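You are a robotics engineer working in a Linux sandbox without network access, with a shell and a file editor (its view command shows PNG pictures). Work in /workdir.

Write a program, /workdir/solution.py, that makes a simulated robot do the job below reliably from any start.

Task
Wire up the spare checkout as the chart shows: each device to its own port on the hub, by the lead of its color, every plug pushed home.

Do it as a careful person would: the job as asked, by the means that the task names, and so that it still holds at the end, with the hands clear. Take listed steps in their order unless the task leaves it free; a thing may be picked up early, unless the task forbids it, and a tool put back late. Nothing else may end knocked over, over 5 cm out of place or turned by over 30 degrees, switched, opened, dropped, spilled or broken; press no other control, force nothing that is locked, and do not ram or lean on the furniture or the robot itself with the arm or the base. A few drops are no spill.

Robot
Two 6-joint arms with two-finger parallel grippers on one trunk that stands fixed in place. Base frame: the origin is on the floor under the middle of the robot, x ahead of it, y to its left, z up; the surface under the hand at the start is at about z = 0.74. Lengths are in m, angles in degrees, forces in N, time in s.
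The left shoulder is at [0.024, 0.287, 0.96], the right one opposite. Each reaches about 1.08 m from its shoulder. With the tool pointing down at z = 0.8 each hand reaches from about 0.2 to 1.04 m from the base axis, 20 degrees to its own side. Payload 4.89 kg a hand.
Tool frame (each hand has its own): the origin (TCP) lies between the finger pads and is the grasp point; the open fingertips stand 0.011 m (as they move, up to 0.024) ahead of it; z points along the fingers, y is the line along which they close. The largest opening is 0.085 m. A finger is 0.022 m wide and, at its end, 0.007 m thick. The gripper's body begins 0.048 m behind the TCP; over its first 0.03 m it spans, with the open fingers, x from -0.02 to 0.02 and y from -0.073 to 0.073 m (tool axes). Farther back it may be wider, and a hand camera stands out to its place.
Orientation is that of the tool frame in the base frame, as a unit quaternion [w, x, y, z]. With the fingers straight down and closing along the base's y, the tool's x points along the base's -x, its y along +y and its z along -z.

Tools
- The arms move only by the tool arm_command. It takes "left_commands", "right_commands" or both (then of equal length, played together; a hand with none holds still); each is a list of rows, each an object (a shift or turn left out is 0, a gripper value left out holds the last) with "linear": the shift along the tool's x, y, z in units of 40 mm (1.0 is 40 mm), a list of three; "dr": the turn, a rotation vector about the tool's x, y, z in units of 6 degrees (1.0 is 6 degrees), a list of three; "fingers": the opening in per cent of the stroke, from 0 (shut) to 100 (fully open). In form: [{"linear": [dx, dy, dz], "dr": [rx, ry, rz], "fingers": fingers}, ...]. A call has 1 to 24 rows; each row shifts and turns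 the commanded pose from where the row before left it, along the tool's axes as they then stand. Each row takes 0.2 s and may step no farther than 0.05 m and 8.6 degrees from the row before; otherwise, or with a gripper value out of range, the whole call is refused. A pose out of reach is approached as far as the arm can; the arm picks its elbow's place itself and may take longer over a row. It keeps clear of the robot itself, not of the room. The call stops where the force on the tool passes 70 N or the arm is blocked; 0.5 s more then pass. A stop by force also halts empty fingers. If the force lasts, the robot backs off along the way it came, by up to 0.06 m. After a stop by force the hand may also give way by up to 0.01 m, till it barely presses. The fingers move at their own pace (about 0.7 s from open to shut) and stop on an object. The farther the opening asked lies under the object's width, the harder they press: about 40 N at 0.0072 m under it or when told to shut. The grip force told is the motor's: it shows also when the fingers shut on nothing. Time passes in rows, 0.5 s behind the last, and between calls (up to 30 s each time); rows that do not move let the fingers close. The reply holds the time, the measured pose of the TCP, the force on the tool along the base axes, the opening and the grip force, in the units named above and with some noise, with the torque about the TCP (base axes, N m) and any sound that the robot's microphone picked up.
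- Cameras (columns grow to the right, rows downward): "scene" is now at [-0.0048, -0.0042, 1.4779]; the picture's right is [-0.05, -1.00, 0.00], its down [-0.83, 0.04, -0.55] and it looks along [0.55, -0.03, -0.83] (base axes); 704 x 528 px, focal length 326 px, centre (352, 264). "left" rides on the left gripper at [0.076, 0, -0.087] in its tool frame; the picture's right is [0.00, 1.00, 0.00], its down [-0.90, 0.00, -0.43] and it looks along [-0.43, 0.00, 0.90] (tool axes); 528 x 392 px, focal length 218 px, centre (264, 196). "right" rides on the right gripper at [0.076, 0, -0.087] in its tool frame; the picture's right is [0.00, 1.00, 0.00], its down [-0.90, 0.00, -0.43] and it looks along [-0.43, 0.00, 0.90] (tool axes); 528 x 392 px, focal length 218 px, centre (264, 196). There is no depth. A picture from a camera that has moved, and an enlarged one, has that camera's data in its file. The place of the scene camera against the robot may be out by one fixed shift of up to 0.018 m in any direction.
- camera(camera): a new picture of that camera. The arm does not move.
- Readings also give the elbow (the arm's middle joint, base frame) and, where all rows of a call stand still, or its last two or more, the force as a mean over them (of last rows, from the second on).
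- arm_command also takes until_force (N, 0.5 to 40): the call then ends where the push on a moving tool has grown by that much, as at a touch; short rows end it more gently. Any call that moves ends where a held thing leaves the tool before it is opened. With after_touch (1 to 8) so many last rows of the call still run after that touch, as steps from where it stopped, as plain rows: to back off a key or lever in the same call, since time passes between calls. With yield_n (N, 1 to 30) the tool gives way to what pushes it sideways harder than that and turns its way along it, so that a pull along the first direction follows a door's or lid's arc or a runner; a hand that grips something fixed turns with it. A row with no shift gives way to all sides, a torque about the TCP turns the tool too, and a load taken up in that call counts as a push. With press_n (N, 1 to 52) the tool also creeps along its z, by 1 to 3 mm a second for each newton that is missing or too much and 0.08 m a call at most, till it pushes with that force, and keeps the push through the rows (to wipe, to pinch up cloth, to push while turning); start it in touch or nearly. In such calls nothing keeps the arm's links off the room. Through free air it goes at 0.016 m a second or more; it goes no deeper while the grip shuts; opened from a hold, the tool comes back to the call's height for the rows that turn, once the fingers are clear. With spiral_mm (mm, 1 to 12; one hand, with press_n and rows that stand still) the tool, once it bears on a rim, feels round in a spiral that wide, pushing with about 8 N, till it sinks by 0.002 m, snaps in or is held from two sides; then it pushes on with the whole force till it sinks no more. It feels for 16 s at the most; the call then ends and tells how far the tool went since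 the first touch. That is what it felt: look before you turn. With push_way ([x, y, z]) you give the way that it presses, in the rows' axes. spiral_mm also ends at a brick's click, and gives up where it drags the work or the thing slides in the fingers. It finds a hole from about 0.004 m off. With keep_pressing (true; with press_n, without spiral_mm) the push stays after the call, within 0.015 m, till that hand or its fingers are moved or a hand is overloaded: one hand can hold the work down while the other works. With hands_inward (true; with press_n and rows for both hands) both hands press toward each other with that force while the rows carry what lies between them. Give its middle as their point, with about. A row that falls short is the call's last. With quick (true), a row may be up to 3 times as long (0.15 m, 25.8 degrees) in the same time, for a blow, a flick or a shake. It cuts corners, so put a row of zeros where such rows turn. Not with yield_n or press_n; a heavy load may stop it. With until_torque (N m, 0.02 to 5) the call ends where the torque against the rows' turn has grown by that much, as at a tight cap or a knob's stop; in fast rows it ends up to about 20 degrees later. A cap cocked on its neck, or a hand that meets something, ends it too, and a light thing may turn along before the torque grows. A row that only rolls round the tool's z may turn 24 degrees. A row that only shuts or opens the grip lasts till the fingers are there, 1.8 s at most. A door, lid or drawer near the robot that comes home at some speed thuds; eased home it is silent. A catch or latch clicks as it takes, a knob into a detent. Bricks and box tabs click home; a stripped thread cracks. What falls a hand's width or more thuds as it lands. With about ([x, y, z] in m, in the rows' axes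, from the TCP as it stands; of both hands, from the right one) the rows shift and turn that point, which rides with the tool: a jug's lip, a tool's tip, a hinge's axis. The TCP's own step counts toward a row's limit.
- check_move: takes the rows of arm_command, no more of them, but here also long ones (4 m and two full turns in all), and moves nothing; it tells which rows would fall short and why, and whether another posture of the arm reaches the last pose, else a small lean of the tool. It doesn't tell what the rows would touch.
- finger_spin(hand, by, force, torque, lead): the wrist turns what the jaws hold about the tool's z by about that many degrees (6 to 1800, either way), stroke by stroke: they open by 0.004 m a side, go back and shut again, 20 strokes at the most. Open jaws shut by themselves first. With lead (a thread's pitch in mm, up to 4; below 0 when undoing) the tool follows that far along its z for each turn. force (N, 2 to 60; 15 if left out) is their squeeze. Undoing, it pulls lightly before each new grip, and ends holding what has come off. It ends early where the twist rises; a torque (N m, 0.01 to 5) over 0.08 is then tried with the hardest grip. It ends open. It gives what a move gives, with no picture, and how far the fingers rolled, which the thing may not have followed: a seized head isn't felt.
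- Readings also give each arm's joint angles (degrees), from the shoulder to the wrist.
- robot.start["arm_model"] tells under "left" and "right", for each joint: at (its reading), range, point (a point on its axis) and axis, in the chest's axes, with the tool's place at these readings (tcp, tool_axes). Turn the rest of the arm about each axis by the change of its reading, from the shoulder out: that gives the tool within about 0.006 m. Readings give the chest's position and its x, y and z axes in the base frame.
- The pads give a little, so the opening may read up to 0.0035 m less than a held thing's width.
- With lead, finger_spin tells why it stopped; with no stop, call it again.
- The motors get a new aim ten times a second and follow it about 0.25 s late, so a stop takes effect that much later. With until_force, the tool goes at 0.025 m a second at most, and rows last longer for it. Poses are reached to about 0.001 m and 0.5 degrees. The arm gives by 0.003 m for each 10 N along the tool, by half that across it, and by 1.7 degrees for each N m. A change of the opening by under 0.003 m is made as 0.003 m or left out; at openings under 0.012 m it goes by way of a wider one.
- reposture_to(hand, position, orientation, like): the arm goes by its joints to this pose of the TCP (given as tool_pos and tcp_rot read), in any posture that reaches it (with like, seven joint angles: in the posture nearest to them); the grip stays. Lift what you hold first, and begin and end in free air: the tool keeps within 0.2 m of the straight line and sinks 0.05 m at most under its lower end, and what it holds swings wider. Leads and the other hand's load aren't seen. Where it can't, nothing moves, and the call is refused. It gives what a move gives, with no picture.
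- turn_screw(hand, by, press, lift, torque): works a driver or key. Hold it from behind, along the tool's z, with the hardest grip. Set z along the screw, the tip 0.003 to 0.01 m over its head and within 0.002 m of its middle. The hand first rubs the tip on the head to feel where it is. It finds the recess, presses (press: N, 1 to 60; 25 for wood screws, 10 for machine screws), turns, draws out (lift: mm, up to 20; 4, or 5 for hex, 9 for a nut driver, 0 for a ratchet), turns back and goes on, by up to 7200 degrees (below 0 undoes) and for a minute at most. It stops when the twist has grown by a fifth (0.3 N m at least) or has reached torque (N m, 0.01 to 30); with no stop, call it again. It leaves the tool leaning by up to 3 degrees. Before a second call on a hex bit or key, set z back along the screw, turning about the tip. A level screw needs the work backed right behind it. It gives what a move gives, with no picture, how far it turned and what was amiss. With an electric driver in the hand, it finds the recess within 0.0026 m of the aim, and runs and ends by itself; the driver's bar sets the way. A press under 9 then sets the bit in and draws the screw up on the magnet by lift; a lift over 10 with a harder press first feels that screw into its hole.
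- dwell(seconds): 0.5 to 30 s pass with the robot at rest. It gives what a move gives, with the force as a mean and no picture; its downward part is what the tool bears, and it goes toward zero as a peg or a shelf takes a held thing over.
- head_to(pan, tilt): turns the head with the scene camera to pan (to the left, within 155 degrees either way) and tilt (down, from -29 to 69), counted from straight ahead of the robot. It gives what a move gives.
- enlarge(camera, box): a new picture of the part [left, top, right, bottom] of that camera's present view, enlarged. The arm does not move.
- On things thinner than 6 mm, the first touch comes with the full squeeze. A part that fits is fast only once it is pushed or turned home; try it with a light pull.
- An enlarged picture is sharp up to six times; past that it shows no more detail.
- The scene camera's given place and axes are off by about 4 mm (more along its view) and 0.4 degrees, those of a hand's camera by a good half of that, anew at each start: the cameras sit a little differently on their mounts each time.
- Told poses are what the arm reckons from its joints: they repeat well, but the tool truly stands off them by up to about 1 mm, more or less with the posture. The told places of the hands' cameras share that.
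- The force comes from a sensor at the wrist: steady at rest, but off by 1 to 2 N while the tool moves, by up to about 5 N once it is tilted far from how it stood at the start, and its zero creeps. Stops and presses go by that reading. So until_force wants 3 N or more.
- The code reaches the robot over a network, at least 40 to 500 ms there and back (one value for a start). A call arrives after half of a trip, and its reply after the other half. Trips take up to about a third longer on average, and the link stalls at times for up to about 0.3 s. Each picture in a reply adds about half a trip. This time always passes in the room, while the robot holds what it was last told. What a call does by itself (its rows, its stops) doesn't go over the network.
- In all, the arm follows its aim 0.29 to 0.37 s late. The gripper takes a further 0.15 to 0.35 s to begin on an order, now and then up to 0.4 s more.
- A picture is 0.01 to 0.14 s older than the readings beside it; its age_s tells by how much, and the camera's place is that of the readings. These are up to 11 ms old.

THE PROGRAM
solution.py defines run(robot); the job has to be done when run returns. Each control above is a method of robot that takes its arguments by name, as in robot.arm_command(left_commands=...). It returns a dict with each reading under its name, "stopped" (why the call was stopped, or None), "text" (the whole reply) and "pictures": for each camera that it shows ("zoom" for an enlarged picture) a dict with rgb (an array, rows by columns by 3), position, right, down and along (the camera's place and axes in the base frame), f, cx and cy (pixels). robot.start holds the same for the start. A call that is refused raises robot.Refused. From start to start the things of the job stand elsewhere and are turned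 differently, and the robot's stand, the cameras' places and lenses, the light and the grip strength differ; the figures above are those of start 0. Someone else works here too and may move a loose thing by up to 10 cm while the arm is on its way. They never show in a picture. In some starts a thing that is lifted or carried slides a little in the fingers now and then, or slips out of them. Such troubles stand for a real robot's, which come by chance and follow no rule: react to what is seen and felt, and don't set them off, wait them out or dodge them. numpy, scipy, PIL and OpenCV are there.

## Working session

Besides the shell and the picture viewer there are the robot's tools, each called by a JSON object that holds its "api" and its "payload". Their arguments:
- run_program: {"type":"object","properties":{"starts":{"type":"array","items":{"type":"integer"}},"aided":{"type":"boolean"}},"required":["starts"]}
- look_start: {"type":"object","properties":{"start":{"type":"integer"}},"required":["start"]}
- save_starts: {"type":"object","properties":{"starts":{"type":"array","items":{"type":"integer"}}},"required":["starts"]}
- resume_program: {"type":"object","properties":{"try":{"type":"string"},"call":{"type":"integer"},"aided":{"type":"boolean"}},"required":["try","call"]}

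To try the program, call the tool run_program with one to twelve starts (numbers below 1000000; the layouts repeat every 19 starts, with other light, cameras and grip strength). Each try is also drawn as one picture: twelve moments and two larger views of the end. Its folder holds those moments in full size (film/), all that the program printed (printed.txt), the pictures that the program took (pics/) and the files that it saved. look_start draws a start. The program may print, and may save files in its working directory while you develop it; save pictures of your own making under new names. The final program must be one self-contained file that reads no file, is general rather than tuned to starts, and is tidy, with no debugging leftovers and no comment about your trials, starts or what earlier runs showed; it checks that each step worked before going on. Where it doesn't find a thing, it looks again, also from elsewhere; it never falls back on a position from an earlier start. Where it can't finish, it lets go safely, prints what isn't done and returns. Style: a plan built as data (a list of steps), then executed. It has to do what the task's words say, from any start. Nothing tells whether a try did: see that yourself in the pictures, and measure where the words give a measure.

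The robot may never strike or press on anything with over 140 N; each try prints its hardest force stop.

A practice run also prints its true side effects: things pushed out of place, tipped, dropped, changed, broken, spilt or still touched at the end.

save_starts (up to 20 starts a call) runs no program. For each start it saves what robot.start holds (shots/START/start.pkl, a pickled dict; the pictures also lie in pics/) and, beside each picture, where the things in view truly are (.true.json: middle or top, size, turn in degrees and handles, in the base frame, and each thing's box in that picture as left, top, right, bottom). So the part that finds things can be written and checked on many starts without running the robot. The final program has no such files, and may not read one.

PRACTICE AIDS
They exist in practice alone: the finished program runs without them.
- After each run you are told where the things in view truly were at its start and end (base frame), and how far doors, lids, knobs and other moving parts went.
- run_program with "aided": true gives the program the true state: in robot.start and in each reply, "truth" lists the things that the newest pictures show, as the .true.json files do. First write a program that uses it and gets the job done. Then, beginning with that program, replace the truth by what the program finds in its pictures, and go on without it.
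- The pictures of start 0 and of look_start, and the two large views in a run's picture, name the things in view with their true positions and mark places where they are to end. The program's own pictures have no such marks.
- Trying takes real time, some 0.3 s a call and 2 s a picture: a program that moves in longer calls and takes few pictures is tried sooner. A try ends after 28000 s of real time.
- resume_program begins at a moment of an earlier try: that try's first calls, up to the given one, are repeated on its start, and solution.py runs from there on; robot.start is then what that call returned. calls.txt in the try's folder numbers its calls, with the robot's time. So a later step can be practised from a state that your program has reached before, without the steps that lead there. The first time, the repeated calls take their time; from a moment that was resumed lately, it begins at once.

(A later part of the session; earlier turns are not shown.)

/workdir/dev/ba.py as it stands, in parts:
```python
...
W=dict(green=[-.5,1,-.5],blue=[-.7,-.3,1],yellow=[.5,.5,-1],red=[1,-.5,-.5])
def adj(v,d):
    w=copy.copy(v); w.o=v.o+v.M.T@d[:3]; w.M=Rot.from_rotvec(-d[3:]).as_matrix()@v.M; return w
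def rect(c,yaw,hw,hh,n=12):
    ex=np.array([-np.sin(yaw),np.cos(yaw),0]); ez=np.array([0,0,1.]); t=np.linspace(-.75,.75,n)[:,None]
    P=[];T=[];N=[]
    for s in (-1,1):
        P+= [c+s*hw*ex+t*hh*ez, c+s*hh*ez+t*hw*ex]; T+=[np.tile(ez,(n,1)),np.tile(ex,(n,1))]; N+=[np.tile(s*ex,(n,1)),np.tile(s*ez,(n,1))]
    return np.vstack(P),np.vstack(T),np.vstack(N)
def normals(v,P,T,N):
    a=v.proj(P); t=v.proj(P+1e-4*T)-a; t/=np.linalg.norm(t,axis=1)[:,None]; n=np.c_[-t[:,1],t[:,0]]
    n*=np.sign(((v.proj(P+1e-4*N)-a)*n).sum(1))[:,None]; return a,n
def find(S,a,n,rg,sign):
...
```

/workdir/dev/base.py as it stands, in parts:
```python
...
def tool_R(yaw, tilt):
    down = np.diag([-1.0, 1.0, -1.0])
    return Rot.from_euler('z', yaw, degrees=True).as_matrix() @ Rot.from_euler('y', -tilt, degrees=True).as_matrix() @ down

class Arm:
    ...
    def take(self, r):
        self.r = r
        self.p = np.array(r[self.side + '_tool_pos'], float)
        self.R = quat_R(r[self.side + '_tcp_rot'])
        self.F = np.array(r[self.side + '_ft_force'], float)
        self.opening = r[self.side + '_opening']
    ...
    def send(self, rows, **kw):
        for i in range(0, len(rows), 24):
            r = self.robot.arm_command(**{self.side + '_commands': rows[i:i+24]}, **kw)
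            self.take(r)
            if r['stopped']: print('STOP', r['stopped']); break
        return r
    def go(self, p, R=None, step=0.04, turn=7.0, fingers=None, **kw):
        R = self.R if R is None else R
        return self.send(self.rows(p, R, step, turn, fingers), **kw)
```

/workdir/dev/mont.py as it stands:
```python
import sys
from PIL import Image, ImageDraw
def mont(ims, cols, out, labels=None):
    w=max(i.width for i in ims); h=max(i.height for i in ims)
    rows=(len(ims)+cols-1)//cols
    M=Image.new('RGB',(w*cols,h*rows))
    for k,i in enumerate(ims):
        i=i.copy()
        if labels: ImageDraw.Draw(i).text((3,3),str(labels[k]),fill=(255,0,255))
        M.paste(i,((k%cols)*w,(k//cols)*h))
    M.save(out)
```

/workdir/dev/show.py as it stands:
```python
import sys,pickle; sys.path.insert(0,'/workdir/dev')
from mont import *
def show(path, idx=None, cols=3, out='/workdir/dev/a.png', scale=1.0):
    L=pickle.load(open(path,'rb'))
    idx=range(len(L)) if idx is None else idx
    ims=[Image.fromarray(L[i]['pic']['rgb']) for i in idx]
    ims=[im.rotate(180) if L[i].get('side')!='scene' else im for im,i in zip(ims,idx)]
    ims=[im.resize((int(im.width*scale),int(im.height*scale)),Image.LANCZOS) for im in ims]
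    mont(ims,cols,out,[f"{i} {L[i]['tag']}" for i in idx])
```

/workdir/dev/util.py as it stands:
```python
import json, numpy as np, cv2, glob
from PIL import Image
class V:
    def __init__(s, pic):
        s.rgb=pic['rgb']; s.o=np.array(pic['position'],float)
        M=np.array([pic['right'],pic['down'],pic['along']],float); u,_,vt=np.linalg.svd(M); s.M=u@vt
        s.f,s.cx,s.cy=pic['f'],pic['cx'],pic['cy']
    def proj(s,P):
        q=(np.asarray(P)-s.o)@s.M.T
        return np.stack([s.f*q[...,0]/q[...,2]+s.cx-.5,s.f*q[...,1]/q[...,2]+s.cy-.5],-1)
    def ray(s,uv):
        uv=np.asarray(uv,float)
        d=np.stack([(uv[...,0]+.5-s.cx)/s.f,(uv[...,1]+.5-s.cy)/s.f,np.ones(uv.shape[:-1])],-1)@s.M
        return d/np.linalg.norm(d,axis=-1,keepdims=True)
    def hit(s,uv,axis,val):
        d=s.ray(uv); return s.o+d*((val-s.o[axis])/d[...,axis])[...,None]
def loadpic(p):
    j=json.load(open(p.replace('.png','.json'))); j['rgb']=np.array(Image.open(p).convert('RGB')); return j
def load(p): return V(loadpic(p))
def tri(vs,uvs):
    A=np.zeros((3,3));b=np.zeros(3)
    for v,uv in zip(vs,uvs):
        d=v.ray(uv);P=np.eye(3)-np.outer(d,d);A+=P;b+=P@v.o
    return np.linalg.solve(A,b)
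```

```bash
cd /workdir; cat > dev/pfit.py <<'E'
from ba import *
from scipy.spatial import ConvexHull
import itertools
np.set_printoptions(linewidth=200,suppress=True,precision=3)
SG=np.array(list(itertools.product((-1,1),repeat=3)),float)
def outline(v,c,R,dim):
    L,Wd,H,r,bl,r0,r1=dim
    K=c+(SG*(np.array([L,Wd,H])/2-r))@R.T
    hull=ConvexHull(v.proj(K)).vertices
    items=[]
    for i,j in zip(hull,np.roll(hull,-1)):
        if (SG[i]!=SG[j]).sum()!=1: continue
        n=max(3,int(np.linalg.norm(v.proj(K[i])-v.proj(K[j]))/5))
        for t in np.linspace(.06,.94,n): items.append((0,i,j,t))
    for s in (-1,1):
        for t in np.linspace(.1,.85,8): items.append((1,s,0,t))
    return np.array(items)
def pts(v,c,R,dim,it):
    L,Wd,H,r,bl,r0,r1=dim
    K=(SG*(np.array([L,Wd,H])/2-r)); b=it[:,0]==1; t=it[:,3:]
    i=np.where(b,0,it[:,1]).astype(int); j=it[:,2].astype(int)
    A=np.where(b[:,None],[-L/2,0,0],K[i]); B=np.where(b[:,None],[-L/2-bl,0,0],K[j])
    P=c+(A+(B-A)*t)@R.T; T=(B-A)@R.T; T/=np.linalg.norm(T,axis=1)[:,None]
    N=np.cross(T,P-v.o); N/=np.linalg.norm(N,axis=1)[:,None]
    N*=np.where(b,it[:,1],np.sign(((P-c)*N).sum(1)))[:,None]
    rad=np.where(b,r0+(r1-r0)*t[:,0],r)
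    return P+N*rad[:,None],T,N
if __name__=='__main__':
    L=pickle.load(open('runs/004_start0/log.pkl','rb')); d=np.load('runs/004_start0/delta.npy')[:6]
    vs=[adj(V(l['pic']),d) for l in L if l['tag']=='green']
    x=np.r_[.474,.265,.747,0,0,np.radians(7),.030,.018,.012,.0018,.012,.0045,.003]
    un=lambda x:(x[:3],Rot.from_euler('xyz',x[3:6]).as_matrix(),x[6:13])
    x=np.r_[x,np.zeros(2*len(vs))]
    for rg in (25,15,10,6,4,3):
        obs=[]
        for k,v in enumerate(vs):
            S=cv2.GaussianBlur(v.rgb.astype(np.float32),(0,0),.8)@np.float32([-1,1,0])
            it=outline(v,*un(x)); a,n=normals(v,*pts(v,*un(x),it)); q,ok=find(S,a+x[13+2*k:15+2*k],n,rg,1); obs.append((v,it[ok],q[ok],n[ok]))
        res=lambda x:np.concatenate([((v.proj(pts(v,*un(x),it)[0])+x[13+2*k:15+2*k]-q)*n).sum(1) for k,(v,it,q,n) in enumerate(obs)]+[x[13:]*.3,[(x[10]-.012)*1e4]])
        s=least_squares(res,x,loss='cauchy',f_scale=max(.7,rg/5),x_scale=np.r_[[1e-3]*13,[1]*10]); x=s.x
        print(rg,len(s.fun),np.median(abs(s.fun)),x[:3]*1e3,np.degrees(x[3:6]),x[6:13]*1e3,x[13:])
    from mont import *
    ims=[]
    for k,(v,it,q,n) in enumerate(obs):
        im=v.rgb.copy()
        for p in v.proj(pts(v,*un(x),it)[0])+x[13+2*k:15+2*k]: cv2.circle(im,tuple(np.int32(p*16)),16,(255,0,255),-1,shift=4)
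        ims.append(Image.fromarray(im))
    mont(ims,3,'dev/a.png')
E
python3 dev/pfit.py
```

```text
25 501 0.2598000293657421 [471.462 265.245 747.013] [ 0.436 -0.746  7.261] [28.433 17.618 11.363  1.244 11.997  4.41   2.744] [ 1.495  5.836  1.644  9.953  1.089  7.126 -5.561  3.351 11.281  3.298]
15 510 0.2708208566424801 [471.241 265.618 746.948] [ 0.258 -0.638  7.302] [28.405 17.632 11.322  1.248 12.     4.29   2.757] [-0.899  7.115 -0.396 10.809 -0.565  7.834 -7.894  2.611 11.208  5.315]
10 508 0.20167146673780909 [472.397 265.569 746.879] [ 0.164 -0.387  7.276] [28.398 17.732 11.194  1.265 12.     4.335  2.75 ] [ 0.235  4.068  0.518  5.24   0.153  3.449 -2.157  1.247  6.37   2.905]
6 499 0.17285719991047663 [472.918 265.617 747.009] [ 0.159 -0.255  7.27 ] [28.411 17.759 11.123  1.288 12.     4.361  2.789] [ 0.327  2.119  0.588  2.471  0.202  1.471  0.419 -0.129  3.901  1.546]
4 479 0.13455425522617187 [473.221 265.639 747.096] [ 0.2   -0.163  7.269] [28.364 17.755 10.794  1.07  12.     4.383  2.795] [ 0.443  1.125  0.678  0.868  0.269  0.494  1.829 -0.919  2.545  0.742]
3 489 0.1325412842256556 [473.283 265.628 747.027] [ 0.245 -0.134  7.257] [28.464 17.764 10.864  1.103 12.     4.407  2.805] [ 0.575  0.952  0.783  0.519  0.343  0.061  2.358 -0.917  2.022  0.685]
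```

View /workdir/dev/a.png

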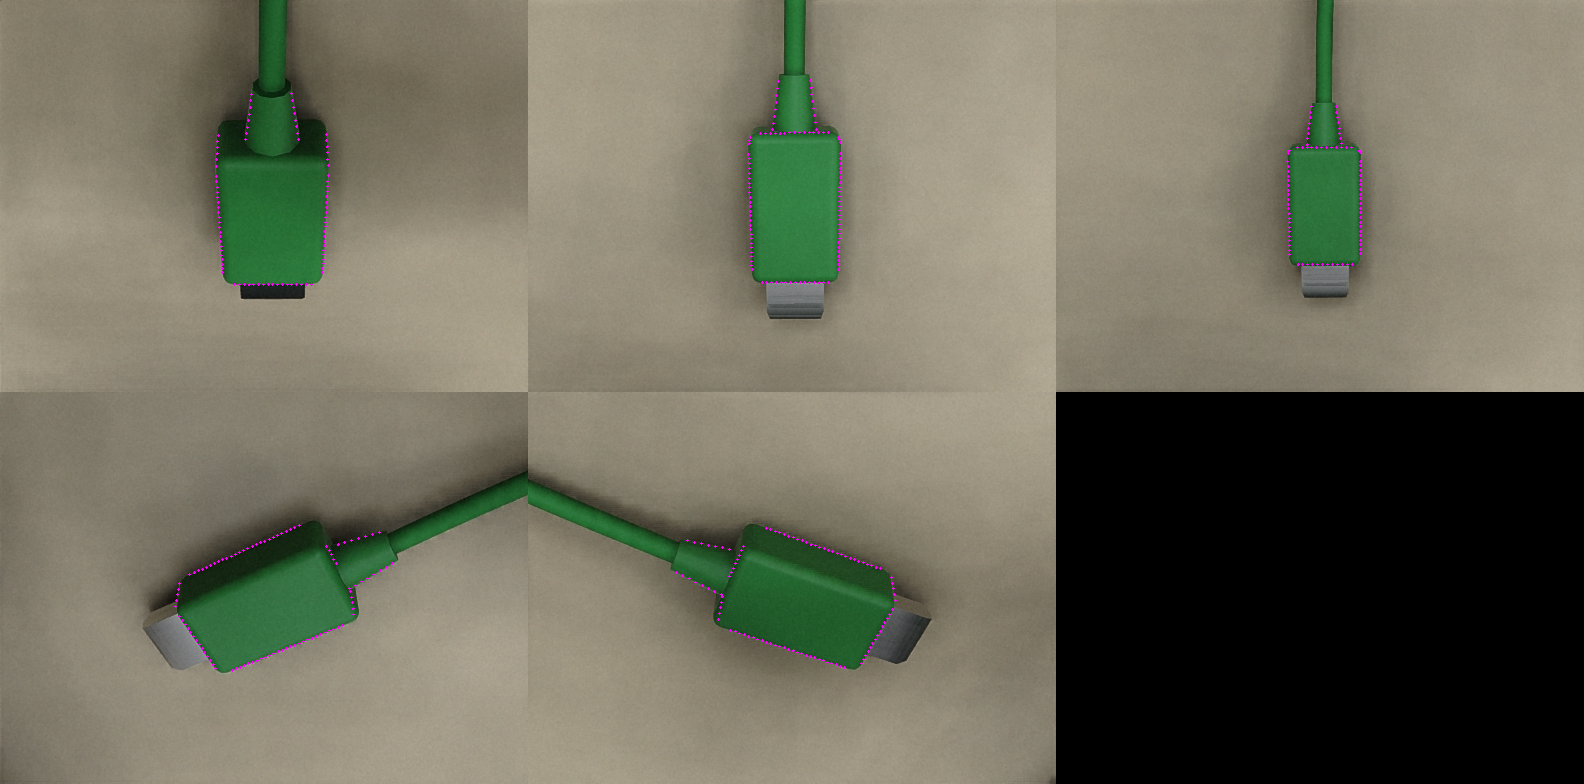

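```bash
cd /workdir; python3 - <<'E'
s=open('dev/pfit.py').read()
s=s.replace("S=cv2.GaussianBlur(v.rgb.astype(np.float32),(0,0),.8)@np.float32([-1,1,0])","B=cv2.GaussianBlur(v.rgb.astype(np.float32),(0,0),.8); S=B@np.float32([-1,1,0])\n            if rg>3: S=100*S/(B[...,1]+B[...,0]+10)")
s=s.replace("x=np.r_[.474,.265,.747","x=np.r_[.4745,.2655,.747").replace("(25,15,10,6,4,3)","(25,15,10,6,4,4,3,3)").replace("x[13:]*.3","x[13:]*1")
open('dev/pfit.py','w').write(s)
E
python3 dev/pfit.py
```

```text
25 494 0.2770563151462242 [472.959 265.697 747.04 ] [ 0.368 -0.729  7.289] [28.82  17.649 12.103  1.973 11.997  4.427  2.751] [-0.085  0.357  0.266  1.604 -0.02   0.787  1.258 -0.769  2.554  1.381]
15 472 0.19234883619548498 [473.073 265.691 747.171] [ 0.102 -0.536  7.261] [28.712 17.659 11.453  1.588 12.     4.284  2.649] [-0.073  0.83   0.249  0.912 -0.042  0.243  1.705 -1.288  2.136  0.729]
10 490 0.15764990536685142 [473.126 265.72  747.286] [ 0.074 -0.4    7.262] [28.609 17.674 11.328  1.578 12.     4.303  2.676] [-0.188  0.994  0.132  0.6   -0.13  -0.01   1.505 -1.683  2.073  0.44 ]
6 486 0.1326773699639036 [473.173 265.716 747.376] [ 0.065 -0.286  7.266] [28.593 17.67  11.268  1.562 12.     4.323  2.681] [-0.128  0.911  0.176  0.305 -0.095 -0.198  1.905 -2.12   1.978  0.068]
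4 479 0.10926257450470364 [473.25  265.72  747.367] [ 0.045 -0.216  7.267] [28.52  17.658 10.792  1.224 12.     4.322  2.685] [-0.102  1.247  0.197 -0.039 -0.075 -0.114  2.21  -2.194  1.767 -0.005]
4 488 0.1146695510709038 [473.25  265.723 747.354] [ 0.076 -0.207  7.269] [28.587 17.667 11.075  1.421 12.     4.332  2.7  ] [-0.117  0.992  0.196 -0.049 -0.078 -0.237  2.353 -2.254  1.547 -0.037]
3 470 0.1258933312684545 [473.32  265.728 747.312] [ 0.243 -0.199  7.272] [28.319 17.731 10.562  0.908 12.     4.402  2.762] [ 0.017  0.056  0.294  0.11  -0.028  0.004  2.121 -2.07   1.831  0.229]
3 494 0.14401539898932408 [473.298 265.718 747.232] [ 0.259 -0.163  7.268] [28.467 17.749 10.777  1.053 12.     4.408  2.804] [ 0.05   0.024  0.34   0.127 -0.005 -0.142  2.34  -1.947  1.538  0.329]
```

View /workdir/dev/a.png

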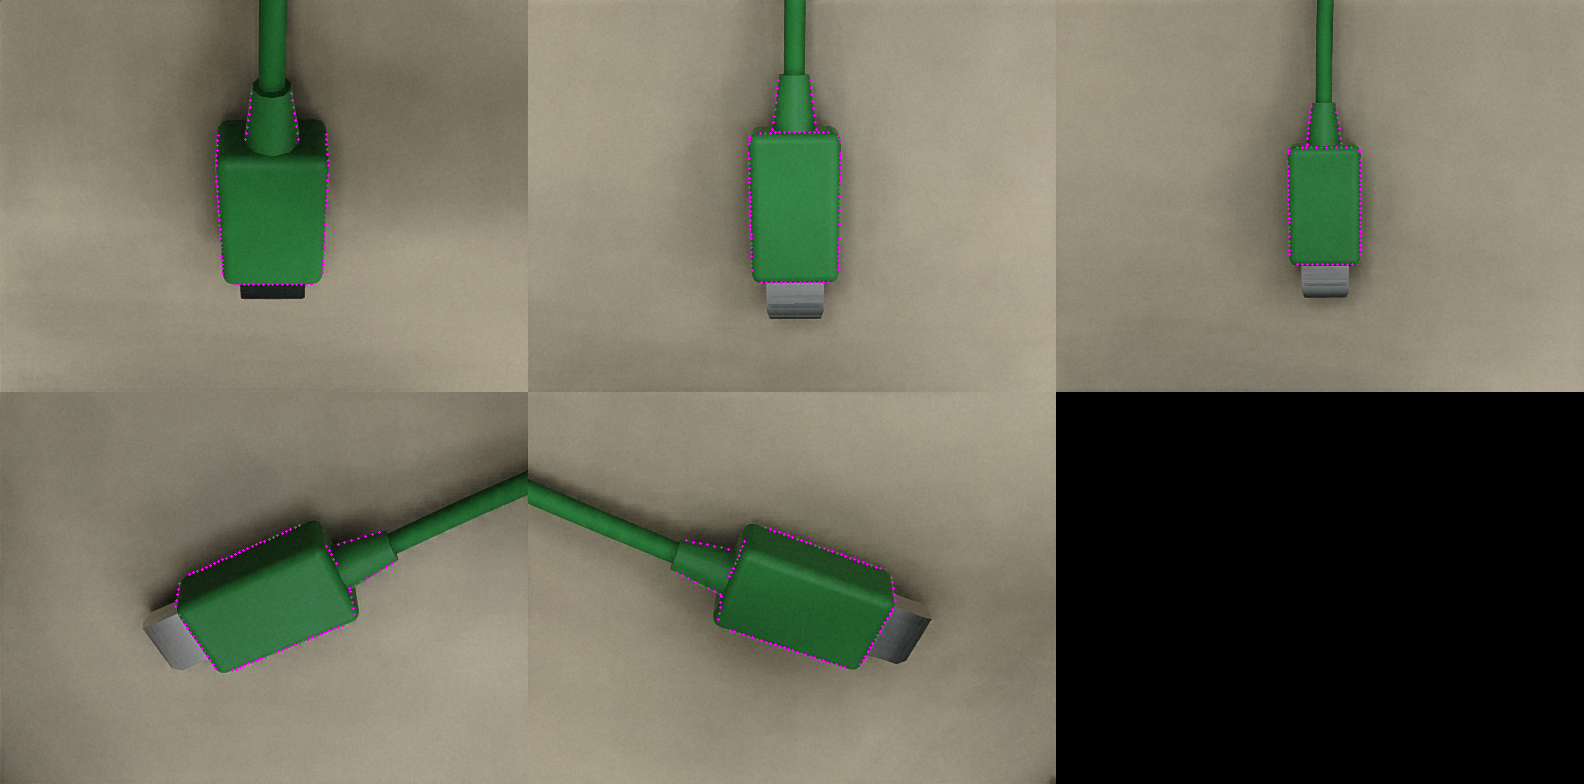

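```bash
cd /workdir; python3 - <<'E'
s=open('dev/pfit.py').read()
s=s.replace("    return np.array(items)","""    it=np.array(items); a=v.proj(pts(v,c,R,dim,it)[0]); b=it[:,0]==1
    ang=np.linspace(0,2*np.pi,12,endpoint=False); ring=np.c_[0*ang,np.cos(ang),np.sin(ang)]
    boot=cv2.convexHull(np.float32(v.proj(c+np.vstack([ring*r0+[-L/2,0,0],ring*r1+[-L/2-bl,0,0]])@R.T)))
    body=cv2.convexHull(np.float32(a[~b]))
    keep=[cv2.pointPolygonTest(body if bb else boot,tuple(map(float,p)),True)<-4 for p,bb in zip(a,b)]
    return it[keep]""")
s=s.replace("s=least_squares(res,x,loss='cauchy',f_scale=max(.7,rg/5)","s=least_squares(res,x,loss='soft_l1',f_scale=max(.7,rg/3)").replace("(25,15,10,6,4,4,3,3)","(25,15,10,8,6,6)")
open('dev/pfit.py','w').write(s)
E
python3 dev/pfit.py
```

```text
25 444 0.15350096292175547 [472.87  265.677 747.087] [ 0.3   -0.351  7.295] [29.32  17.672 12.326  2.211 11.999  4.341  2.796] [-0.03   0.5    0.296  0.943  0.009  0.785  2.153 -1.372  1.863  0.846]
15 420 0.15598592607233858 [472.853 265.655 747.094] [ 0.206 -0.49   7.291] [29.315 17.673 12.134  2.058 12.     4.315  2.549] [ 0.024  0.59   0.334  0.745  0.027  0.694  2.031 -1.31   2.096  0.829]
10 429 0.14326911272847095 [472.838 265.643 747.111] [ 0.177 -0.439  7.281] [29.35  17.673 12.097  2.035 12.     4.312  2.546] [ 0.069  0.652  0.372  0.637  0.059  0.697  2.096 -1.373  2.103  0.726]
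8 429 0.13431239914664303 [472.833 265.64  747.124] [ 0.142 -0.404  7.273] [29.364 17.674 12.084  2.035 12.     4.28   2.556] [ 0.067  0.663  0.369  0.587  0.056  0.694  2.112 -1.389  2.109  0.668]
6 429 0.12892133197026154 [472.829 265.638 747.142] [ 0.123 -0.379  7.273] [29.38  17.675 12.068  2.035 12.     4.278  2.553] [ 0.073  0.669  0.372  0.506  0.059  0.678  2.125 -1.44   2.093  0.593]
6 429 0.13187577827872843 [472.83  265.638 747.143] [ 0.116 -0.379  7.272] [29.378 17.675 12.067  2.034 12.     4.276  2.552] [ 0.071  0.67   0.37   0.507  0.057  0.678  2.122 -1.439  2.094  0.592]
```

View /workdir/dev/a.png

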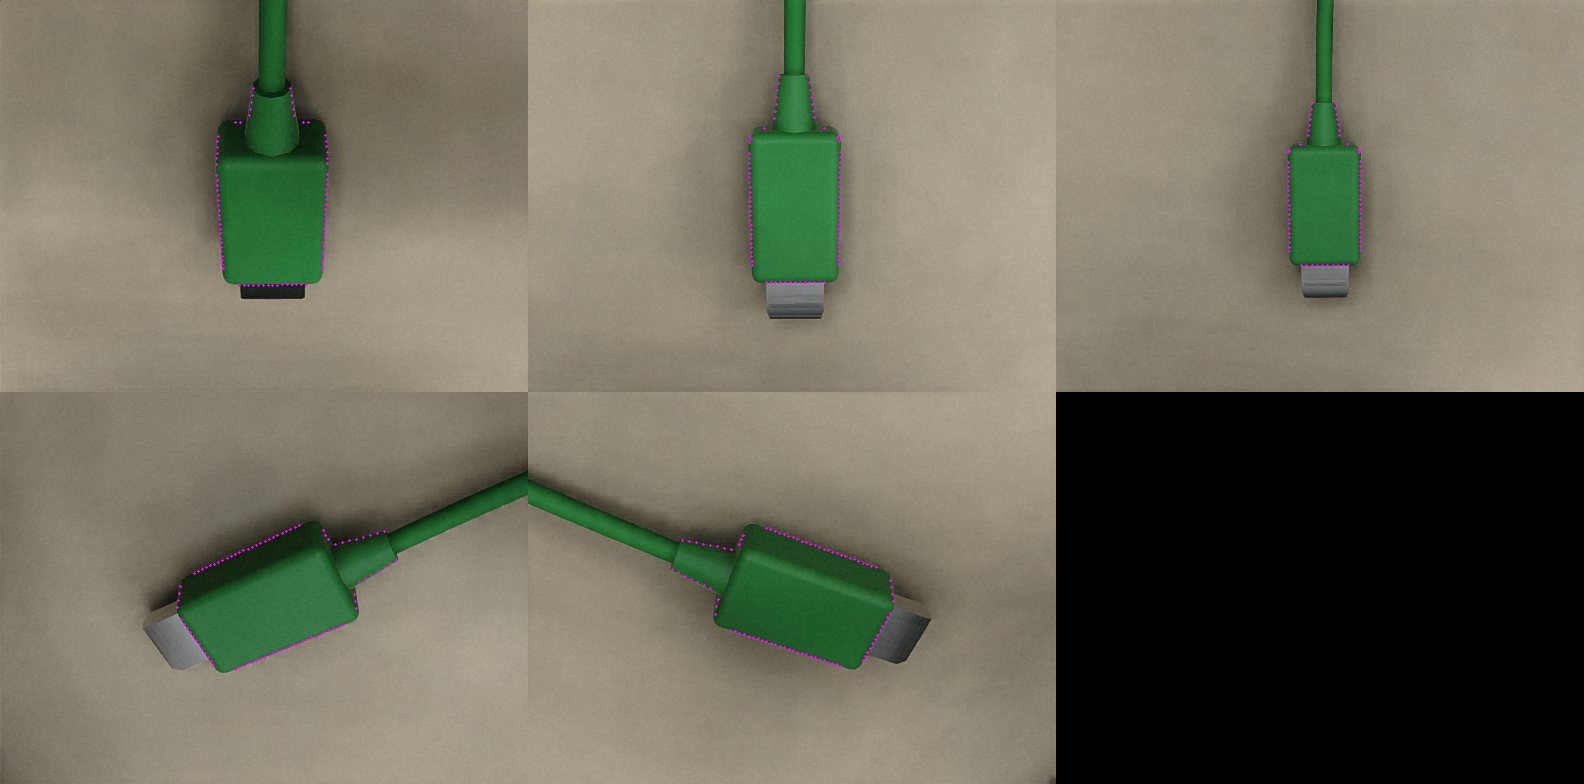

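```bash
cd /workdir; cat > dev/exp_common.py <<'E'
import sys; sys.path.insert(0,'/workdir/dev')
from base import *
from ba import V, adj, rect, normals, find, W, least_squares, cv2
LOG = []
def zoom(robot, arm, tag, P=None, k=3.0, box=None):
    if box is None:
        q = arm.R.T @ (np.array(P) - arm.p) - np.array([0.0755, 0, -0.0875])
        M = np.array([[0, 1, 0], [-0.903, 0, -0.43], [-0.43, 0, 0.903]])
        q = M @ q
        u, v = 264 + 217.6 * q[0] / q[2], 196 + 217.6 * q[1] / q[2]
        w, h = 528 / k, 392 / k
        l, t = np.clip(u - w / 2, 0, 528 - w), np.clip(v - h / 2, 0, 392 - h)
        box = [int(l), int(t), int(l + w), int(t + h)]
    r = robot.enlarge(camera=arm.side, box=box)
    LOG.append(dict(tag=tag, side=arm.side, pic=r['pictures']['zoom'], r=dict(arm.r)))
    pickle.dump(LOG, open('log.pkl', 'wb'))
    return V(r['pictures']['zoom'])
def fitport(v, c, col):
    x=np.r_[c,0]
    S=cv2.GaussianBlur(v.rgb.astype(np.float32),(0,0),.8)@np.float32(W[col])
    m=lambda x,i: rect(x[:3],x[3],.01603-i*.00262,.01452-i*.00262)
    for rg in (30,20,10,6,4,3):
        obs=[]
        for i in (0,1):
            a,n=normals(v,*m(x,i)); q,ok=find(S,a,n,rg,-1 if i else 1); obs.append((q,n,ok))
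        s=least_squares(lambda x:np.concatenate([((v.proj(m(x,i)[0])-q)*n).sum(1)[ok] for i,(q,n,ok) in enumerate(obs)]),x,loss='cauchy',f_scale=max(.7,rg/5),x_scale=1e-3); x=s.x
    print('port',np.round(x[:3],5),np.degrees(x[3]),len(s.fun),np.median(abs(s.fun)))
    return x
def rep(a,tag=''):
    e=Rot.from_matrix(a.R@np.diag([-1,1,-1])).as_euler('xyz',degrees=True)
    r=a.r
    extra=[l for l in r['text'].split('\n') if not l.startswith(('left_','right_','chest','head','time_s','left joints','right joints'))]
    print(f"{tag:10s} t={r['time_s']:.1f} p={np.round(a.p*1e3,1)} e={np.round(e,1)} F={a.F} T={r[a.side+'_torque']} o={a.opening} g={r[a.side+'_gripper_force']}",r['stopped'],extra)
def rel(a,d,n=1,**kw):
    row={'linear':(a.R.T@np.array(d)/n/.04).tolist()}
    return a.send([row]*n,**kw)
E
cat > solution.py <<'E'
import sys; sys.path.insert(0,'/workdir/dev')
from exp_common import *
def run(robot):
    D=np.load('/workdir/runs/004_start0/delta.npy')[:6]
    L, R = Arm(robot, 'left'), Arm(robot, 'right')
    R.go([0.45, -0.36, 1.05], tool_R(0, 0))
    L.go([0.42, 0.2, 1.0], tool_R(0, 0))
    port=np.array([0.549,0.27,0.773])
    L.go(port+[-.06,0,.03], tool_R(0,20)); rep(L,'view')
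    for i in range(2): L.take(robot.dwell(seconds=.5)); rep(L,'dwell')
    for i in range(2): L.go(port+[-.06,0,.03], tool_R(0,20)); rep(L,'again')
    x=fitport(adj(zoom(robot,L,'port',port,4),D),port,'green'); port=x[:3]
    c=np.array([.4728,.2656,.747]); yaw=7.3; d=np.array([np.cos(np.radians(yaw)),np.sin(np.radians(yaw)),0])
    g=c-.006*d; g[2]=.770
    L.go(g+[0,0,.04],tool_R(yaw,20),fingers=38); rep(L,'above')
    L.go(g,tool_R(yaw,20)); rep(L,'near')
    zoom(robot,L,'near',c,4)
    rel(L,[0,0,-.012],12,until_force=3); rep(L,'touch')
    L.take(robot.dwell(seconds=.5)); rep(L,'dwell')
    g[2]=L.p[2]+.002
    L.go(g,tool_R(yaw,20)); rep(L,'up')
    zoom(robot,L,'low',c,4)
    L.send([{'fingers':0}]); rep(L,'shut')
    L.take(robot.dwell(seconds=.5)); rep(L,'dwell')
    off=L.R.T@(c-L.p); print('off',off)
    zoom(robot,L,'shut',c,5)
    rel(L,[0,0,.03],3); rep(L,'lift')
    Rt=tool_R(0,20); tgt=port+[-.015-.007-.012,0,0]-Rt@off
    L.go(tgt,Rt,step=.02); rep(L,'pre')
    L.go(tgt,Rt); rep(L,'pre')
    zoom(robot,L,'pre',L.p+L.R@off,5)
    rel(L,[.009,0,0],3); rep(L,'fwd')
    zoom(robot,L,'pre2',L.p+L.R@off,5)
    for i in range(22):
        rel(L,[.001,0,0]); rep(L,'push%d'%i)
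        if i in (5,10,15): zoom(robot,L,'push',L.p+L.R@off,5)
        if abs(L.F[0])>50: break
    zoom(robot,L,'pushed',L.p+L.R@off,5)
    while abs(L.F[0]+2)>6 and L.F[0]<0:
        rel(L,[-.001,0,0]); rep(L,'back')
    L.send([{'fingers':33}]); rep(L,'open')
    zoom(robot,L,'open',L.p+L.R@off,5)
    rel(L,[-.01,0,.04],3); rep(L,'up')
    L.go(port+[-.03,0,.08],tool_R(0,0),fingers=100)
    zoom(robot,L,'after',port,4)
    zoom(robot,L,'after',port+[-.1,0,0],1)
    L.go([0.42, 0.36, 1.0], tool_R(0, 0))
E
```

```text
(no output)
```

{"api": "run_program", "payload": {"starts": [0]}}

```text
start 0: the program ran to its end; ended at 57 s after 66 calls; force stops 0; side effects: none; picture: runs/005_start0/film.png
truly, at the start (base frame, m): green lead middle [0.366, 0.208, 0.744]; green plug middle [0.475, 0.164, 0.746], turned -86.0 degrees; green plug middle [0.472, 0.265, 0.746], turned -83.0 degrees; blue lead middle [0.369, 0.111, 0.743]; blue plug middle [0.443, 0.017, 0.746], turned -116.0 degrees; blue plug middle [0.488, 0.111, 0.746], turned -115.0 degrees; yellow lead middle [0.354, -0.095, 0.743]; yellow plug middle [0.456, -0.031, 0.747], turned -83.0 degrees; yellow plug middle [0.468, -0.134, 0.747], turned -83.0 degrees; red lead middle [0.37, -0.219, 0.743]; red plug middle [0.489, -0.217, 0.746], turned -115.0 degrees; red plug middle [0.445, -0.312, 0.746], turned -115.0 degrees; wiring chart middle [0.8, -0.087, 0.873], turned -84.0 degrees
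truly, at the end (base frame, m): green lead middle [0.401, 0.225, 0.751]; green plug middle [0.476, 0.163, 0.746], turned -86.0 degrees; green plug middle [0.532, 0.265, 0.772], turned -90.0 degrees; blue lead middle [0.369, 0.111, 0.743]; blue plug middle [0.443, 0.017, 0.746], turned -116.0 degrees; blue plug middle [0.488, 0.111, 0.746], turned -115.0 degrees; yellow lead middle [0.354, -0.095, 0.743]; yellow plug middle [0.456, -0.031, 0.747], turned -83.0 degrees; yellow plug middle [0.468, -0.134, 0.747], turned -83.0 degrees; red lead middle [0.37, -0.219, 0.743]; red plug middle [0.489, -0.217, 0.746], turned -115.0 degrees; red plug middle [0.445, -0.312, 0.746], turned -115.0 degrees; machine lid middle [0.398, 0.48, 0.755], turned 90.0 degrees; globe middle [0.548, 0.505, 0.788], turned 90.0 degrees; lock knob middle [0.463, 0.61, 0.75], turned 90.0 degrees; sealing ring middle [0.343, 0.615, 0.746], turned 90.0 degrees
 0.2, 0.0] o=0.018 g=40.0 None []
push14     t=36.6 p=[523.8 264.5 794.4] e=[  0.2 -18.8   0.2] F=[-23.2   2.3   1.3] T=[0.0, 0.25, 0.01] o=0.018 g=39.7 None []
push15     t=37.5 p=[523.9 264.5 794.5] e=[  0.2 -18.6   0.2] F=[-25.9   2.3   1.6] T=[0.04, 0.26, 0.03] o=0.018 g=39.9 None []
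push16     t=38.4 p=[527.1 264.8 794.4] e=[  0.2 -19.1   0.2] F=[-19.7   2.9   2.5] T=[-0.05, 0.07, -0.01] o=0.018 g=39.7 None ['heard: snap']
push17     t=39.3 p=[527.8 264.8 794.1] e=[  0.2 -19.   -0. ] F=[-20.4   2.4   0.7] T=[-0.04, 0.12, -0.09] o=0.018 g=39.4 None []
push18     t=40.1 p=[527.9 264.8 794.2] e=[  0.3 -18.9  -0.2] F=[-23.3   2.9   1.4] T=[-0.08, 0.11, -0.08] o=0.018 g=40.0 None []
push19     t=41.0 p=[527.9 264.8 794.2] e=[  0.2 -18.9  -0. ] F=[-26.2   3.1   1.5] T=[-0.07, 0.09, -0.1] o=0.018 g=39.9 None []
push20     t=41.8 p=[527.9 264.8 794.2] e=[  0.2 -18.8  -0. ] F=[-29.3   3.2   2.3] T=[-0.03, 0.09, -0.02] o=0.018 g=39.5 None []
push21     t=42.7 p=[528.  264.8 794.2] e=[  0.2 -18.8  -0. ] F=[-31.8   3.5   2.5] T=[-0.03, 0.14, -0.01] o=0.018 g=39.5 None []
back       t=43.6 p=[528.  264.8 794.3] e=[  0.2 -18.8  -0. ] F=[-29.    3.3   2.4] T=[-0.03, 0.18, -0.08] o=0.018 g=39.6 None []
back       t=44.5 p=[528.  264.8 794.2] e=[  0.2 -18.8  -0. ] F=[-25.6   2.8   1.2] T=[-0.03, 0.2, -0.02] o=0.018 g=40.0 None []
back       t=45.4 p=[527.9 264.8 794.2] e=[  0.2 -18.8  -0. ] F=[-23.2   2.6   1.1] T=[-0.05, 0.14, -0.08] o=0.018 g=39.8 None []
back       t=46.2 p=[527.9 264.8 794.2] e=[  0.2 -18.9  -0. ] F=[-20.3   2.5   0. ] T=[-0.09, 0.12, -0.07] o=0.018 g=39.7 None []
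back       t=47.1 p=[527.9 264.8 794.1] e=[  0.3 -19.1  -0.2] F=[-17.5   2.1  -0.3] T=[-0.09, 0.11, -0.06] o=0.018 g=39.9 None []
back       t=48.0 p=[527.8 264.8 794.1] e=[  0.2 -19.2  -0. ] F=[-14.8   1.5  -0.7] T=[-0.07, 0.08, -0.05] o=0.018 g=40.7 None []
back       t=48.8 p=[527.8 264.8 794. ] e=[  0.2 -19.2  -0. ] F=[-11.8   1.3  -1.6] T=[-0.08, 0.03, -0.04] o=0.018 g=39.9 None []
back       t=49.7 p=[527.8 264.8 794. ] e=[  0.2 -19.3  -0. ] F=[-8.9  0.9 -1.8] T=[-0.09, -0.02, -0.04] o=0.018 g=39.8 None []
back       t=50.5 p=[527.7 264.9 793.9] e=[  0.2 -19.6  -0. ] F=[-6.3  0.8 -2.6] T=[-0.11, -0.1, -0.05] o=0.018 g=40.2 None []
open       t=52.2 p=[527.8 264.9 793.9] e=[  0.2 -19.5  -0. ] F=[-1.9  0.4  0.6] T=[-0.06, -0.24, -0.03] o=0.028 g=0.1 None []
up         t=53.5 p=[518.4 264.7 834.6] e=[  0.1 -20.   -0. ] F=[-2.1  1.   0.2] T=[-0.12, -0.27, -0.06] o=0.0276 g=0.0 None []
```

```bash
cd /workdir; head -40 runs/005_start0/printed.txt; python3 -c "
import sys; sys.path.insert(0,'dev')
from show import *
show('runs/005_start0/log.pkl')"
```

```text
view       t=5.4 p=[489.6 270.6 803.6] e=[  0.  -19.7  -0.1] F=[-1.6  0.5  1. ] T=[-0.05, -0.19, -0.02] o=0.0852 g=0.0 None []
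dwell      t=6.5 p=[489.4 270.6 803.3] e=[  0.  -19.8   0. ] F=[-1.6  0.2  1. ] T=[-0.03, -0.19, -0.02] o=0.0852 g=0.1 None []
dwell      t=7.5 p=[489.4 270.6 803.3] e=[  0.  -19.8   0. ] F=[-1.4  0.4  0.8] T=[-0.05, -0.16, -0.03] o=0.0852 g=0.0 None []
again      t=8.4 p=[488.3 270.  803.5] e=[  0.  -19.8   0. ] F=[-1.7  0.   1.1] T=[0.01, -0.2, -0.01] o=0.0852 g=0.1 None []
again      t=9.2 p=[489.4 269.9 802.3] e=[  0.  -20.3   0. ] F=[-1.9  0.   0.7] T=[0.0, -0.22, -0.02] o=0.0852 g=0.1 None []
port [0.54783 0.26549 0.77358] -0.23760990562726375 96 0.23535434563589536
above      t=11.0 p=[467.6 265.1 810.3] e=[ -0.  -19.8   7.5] F=[-1.6  0.1  0.9] T=[-0.03, -0.17, -0.05] o=0.032 g=0.1 None []
near       t=12.1 p=[466.1 265.1 769.9] e=[ -0.1 -20.3   7. ] F=[-1.9  0.5  0.7] T=[-0.04, -0.23, -0.04] o=0.032 g=0.1 None []
STOP stopped in row 7 (left hand): the force on the tool changed by as much as was asked; the commanded pose now lies on the row's line, as far along as the tool got
touch      t=14.1 p=[466.  265.1 765.9] e=[  0.1 -20.3   6.9] F=[-1.1  0.3  1.5] T=[-0.06, -0.11, -0.02] o=0.032 g=0.1 stopped in row 7 (left hand): the force on the tool changed by as much as was asked; the commanded pose now lies on the row's line, as far along as the tool got ["stopped in row 7 (left hand): the force on the tool changed by as much as was asked; the commanded pose now lies on the row's line, as far along as the tool got"]
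dwell      t=15.2 p=[466.  265.1 765.9] e=[ -0.1 -20.3   6.9] F=[-1.6  0.6  1.4] T=[-0.09, -0.16, -0.04] o=0.032 g=0.1 None []
up         t=16.0 p=[467.  264.  767.8] e=[ -0.  -19.8   7.5] F=[-1.7  0.7  1.1] T=[-0.1, -0.18, -0.06] o=0.032 g=0.1 None []
shut       t=17.6 p=[467.  264.  767.9] e=[ -0.  -19.8   7.5] F=[-1.8  0.7  0.6] T=[-0.1, -0.22, -0.07] o=0.018 g=40.0 None []
dwell      t=18.6 p=[467.  264.  767.9] e=[ -0.  -19.8   7.5] F=[-2.   0.4  0.8] T=[-0.04, -0.24, -0.05] o=0.018 g=39.6 None []
off [0.00149157 0.000843   0.0216812 ]
lift       t=20.0 p=[466.9 264.  797.5] e=[ -0.  -19.8   7.5] F=[-1.5  0.5  0.4] T=[-0.06, -0.2, -0.06] o=0.018 g=39.8 None []
pre        t=21.2 p=[508.3 265.  794.7] e=[  0.1 -20.    0.1] F=[-1.8  0.6  0.4] T=[-0.07, -0.23, -0.05] o=0.018 g=39.6 None []
pre        t=22.1 p=[508.2 264.8 794.9] e=[  0.1 -20.    0.1] F=[-2.   0.6  0. ] T=[-0.08, -0.27, -0.05] o=0.018 g=40.2 None []
fwd        t=23.4 p=[516.7 264.4 794.8] e=[  0.1 -20.    0.2] F=[-2.2  0.6  0.8] T=[-0.07, -0.26, -0.04] o=0.018 g=39.4 None []
push0      t=24.4 p=[517.8 264.5 794.5] e=[  0.1 -20.    0.2] F=[-1.4  0.3  0.3] T=[-0.04, -0.18, -0.02] o=0.018 g=39.7 None []
push1      t=25.2 p=[518.6 264.4 793.8] e=[  0.1 -19.9   0.2] F=[-2.5  0.2 -0.4] T=[-0.03, -0.15, -0.02] o=0.018 g=39.5 None []
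push2      t=26.1 p=[519.1 264.4 794. ] e=[  0.1 -19.8   0.2] F=[-3.8 -0.2 -1.9] T=[0.01, -0.07, -0.01] o=0.018 g=40.1 None []
push3      t=26.9 p=[519.4 264.4 794. ] e=[  0.1 -19.7   0.2] F=[-4.8  0.3 -2.3] T=[-0.04, -0.04, -0.02] o=0.018 g=39.5 None []
push4      t=27.8 p=[520.  264.3 794.1] e=[  0.1 -19.6   0.2] F=[-6.7  0.9 -1.9] T=[-0.06, 0.02, -0.04] o=0.018 g=39.5 None []
push5      t=28.7 p=[520.1 264.3 794.2] e=[  0.1 -19.5   0.2] F=[-8.2  1.  -1.5] T=[-0.06, 0.01, -0.04] o=0.018 g=39.8 None []
push6      t=29.6 p=[520.8 264.5 794.1] e=[  0.1 -19.3   0.2] F=[-9.9  1.8 -1.4] T=[-0.05, -0.02, -0.04] o=0.018 g=39.5 None []
push7      t=30.5 p=[520.9 264.5 794.1] e=[  0.1 -19.3   0.2] F=[-11.6   1.   -1.3] T=[-0.02, -0.01, -0.03] o=0.018 g=39.8 None []
push8      t=31.3 p=[521.4 264.8 794.2] e=[  0.2 -19.2   0.2] F=[-13.4   1.6  -1. ] T=[-0.01, 0.08, -0.02] o=0.018 g=39.7 None []
push9      t=32.2 p=[522.2 264.9 794.3] e=[  0.2 -19.2   0.2] F=[-15.3   1.9  -0.7] T=[-0.04, 0.1, -0.01] o=0.018 g=39.4 None []
push10     t=33.1 p=[522.4 264.9 794.4] e=[  0.2 -19.    0.2] F=[-18.    1.5  -0.2] T=[0.0, 0.16, 0.0] o=0.018 g=39.5 None []
push11     t=34.0 p=[523.6 264.6 794.3] e=[  0.2 -19.    0.2] F=[-19.8   1.9   1.7] T=[0.0, 0.18, 0.02] o=0.018 g=39.7 None []
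push12     t=34.9 p=[523.7 264.6 794.3] e=[  0.2 -19.    0.2] F=[-18.    1.6  -0.5] T=[0.03, 0.13, 0.02] o=0.018 g=39.8 None []
push13     t=35.7 p=[523.7 264.6 794.3] e=[  0.2 -18.9   0.2] F=[-20.7   2.1   0.2] T=[-0.03, 0.2, 0.0] o=0.018 g=40.0 None []
push14     t=36.6 p=[523.8 264.5 794.4] e=[  0.2 -18.8   0.2] F=[-23.2   2.3   1.3] T=[0.0, 0.25, 0.01] o=0.018 g=39.7 None []
push15     t=37.5 p=[523.9 264.5 794.5] e=[  0.2 -18.6   0.2] F=[-25.9   2.3   1.6] T=[0.04, 0.26, 0.03] o=0.018 g=39.9 None []
push16     t=38.4 p=[527.1 264.8 794.4] e=[  0.2 -19.1   0.2] F=[-19.7   2.9   2.5] T=[-0.05, 0.07, -0.01] o=0.018 g=39.7 None ['heard: snap']
push17     t=39.3 p=[527.8 264.8 794.1] e=[  0.2 -19.   -0. ] F=[-20.4   2.4   0.7] T=[-0.04, 0.12, -0.09] o=0.018 g=39.4 None []
push18     t=40.1 p=[527.9 264.8 794.2] e=[  0.3 -18.9  -0.2] F=[-23.3   2.9   1.4] T=[-0.08, 0.11, -0.08] o=0.018 g=40.0 None []
push19     t=41.0 p=[527.9 264.8 794.2] e=[  0.2 -18.9  -0. ] F=[-26.2   3.1   1.5] T=[-0.07, 0.09, -0.1] o=0.018 g=39.9 None []
push20     t=41.8 p=[527.9 264.8 794.2] e=[  0.2 -18.8  -0. ] F=[-29.3   3.2   2.3] T=[-0.03, 0.09, -0.02] o=0.018 g=39.5 None []
```

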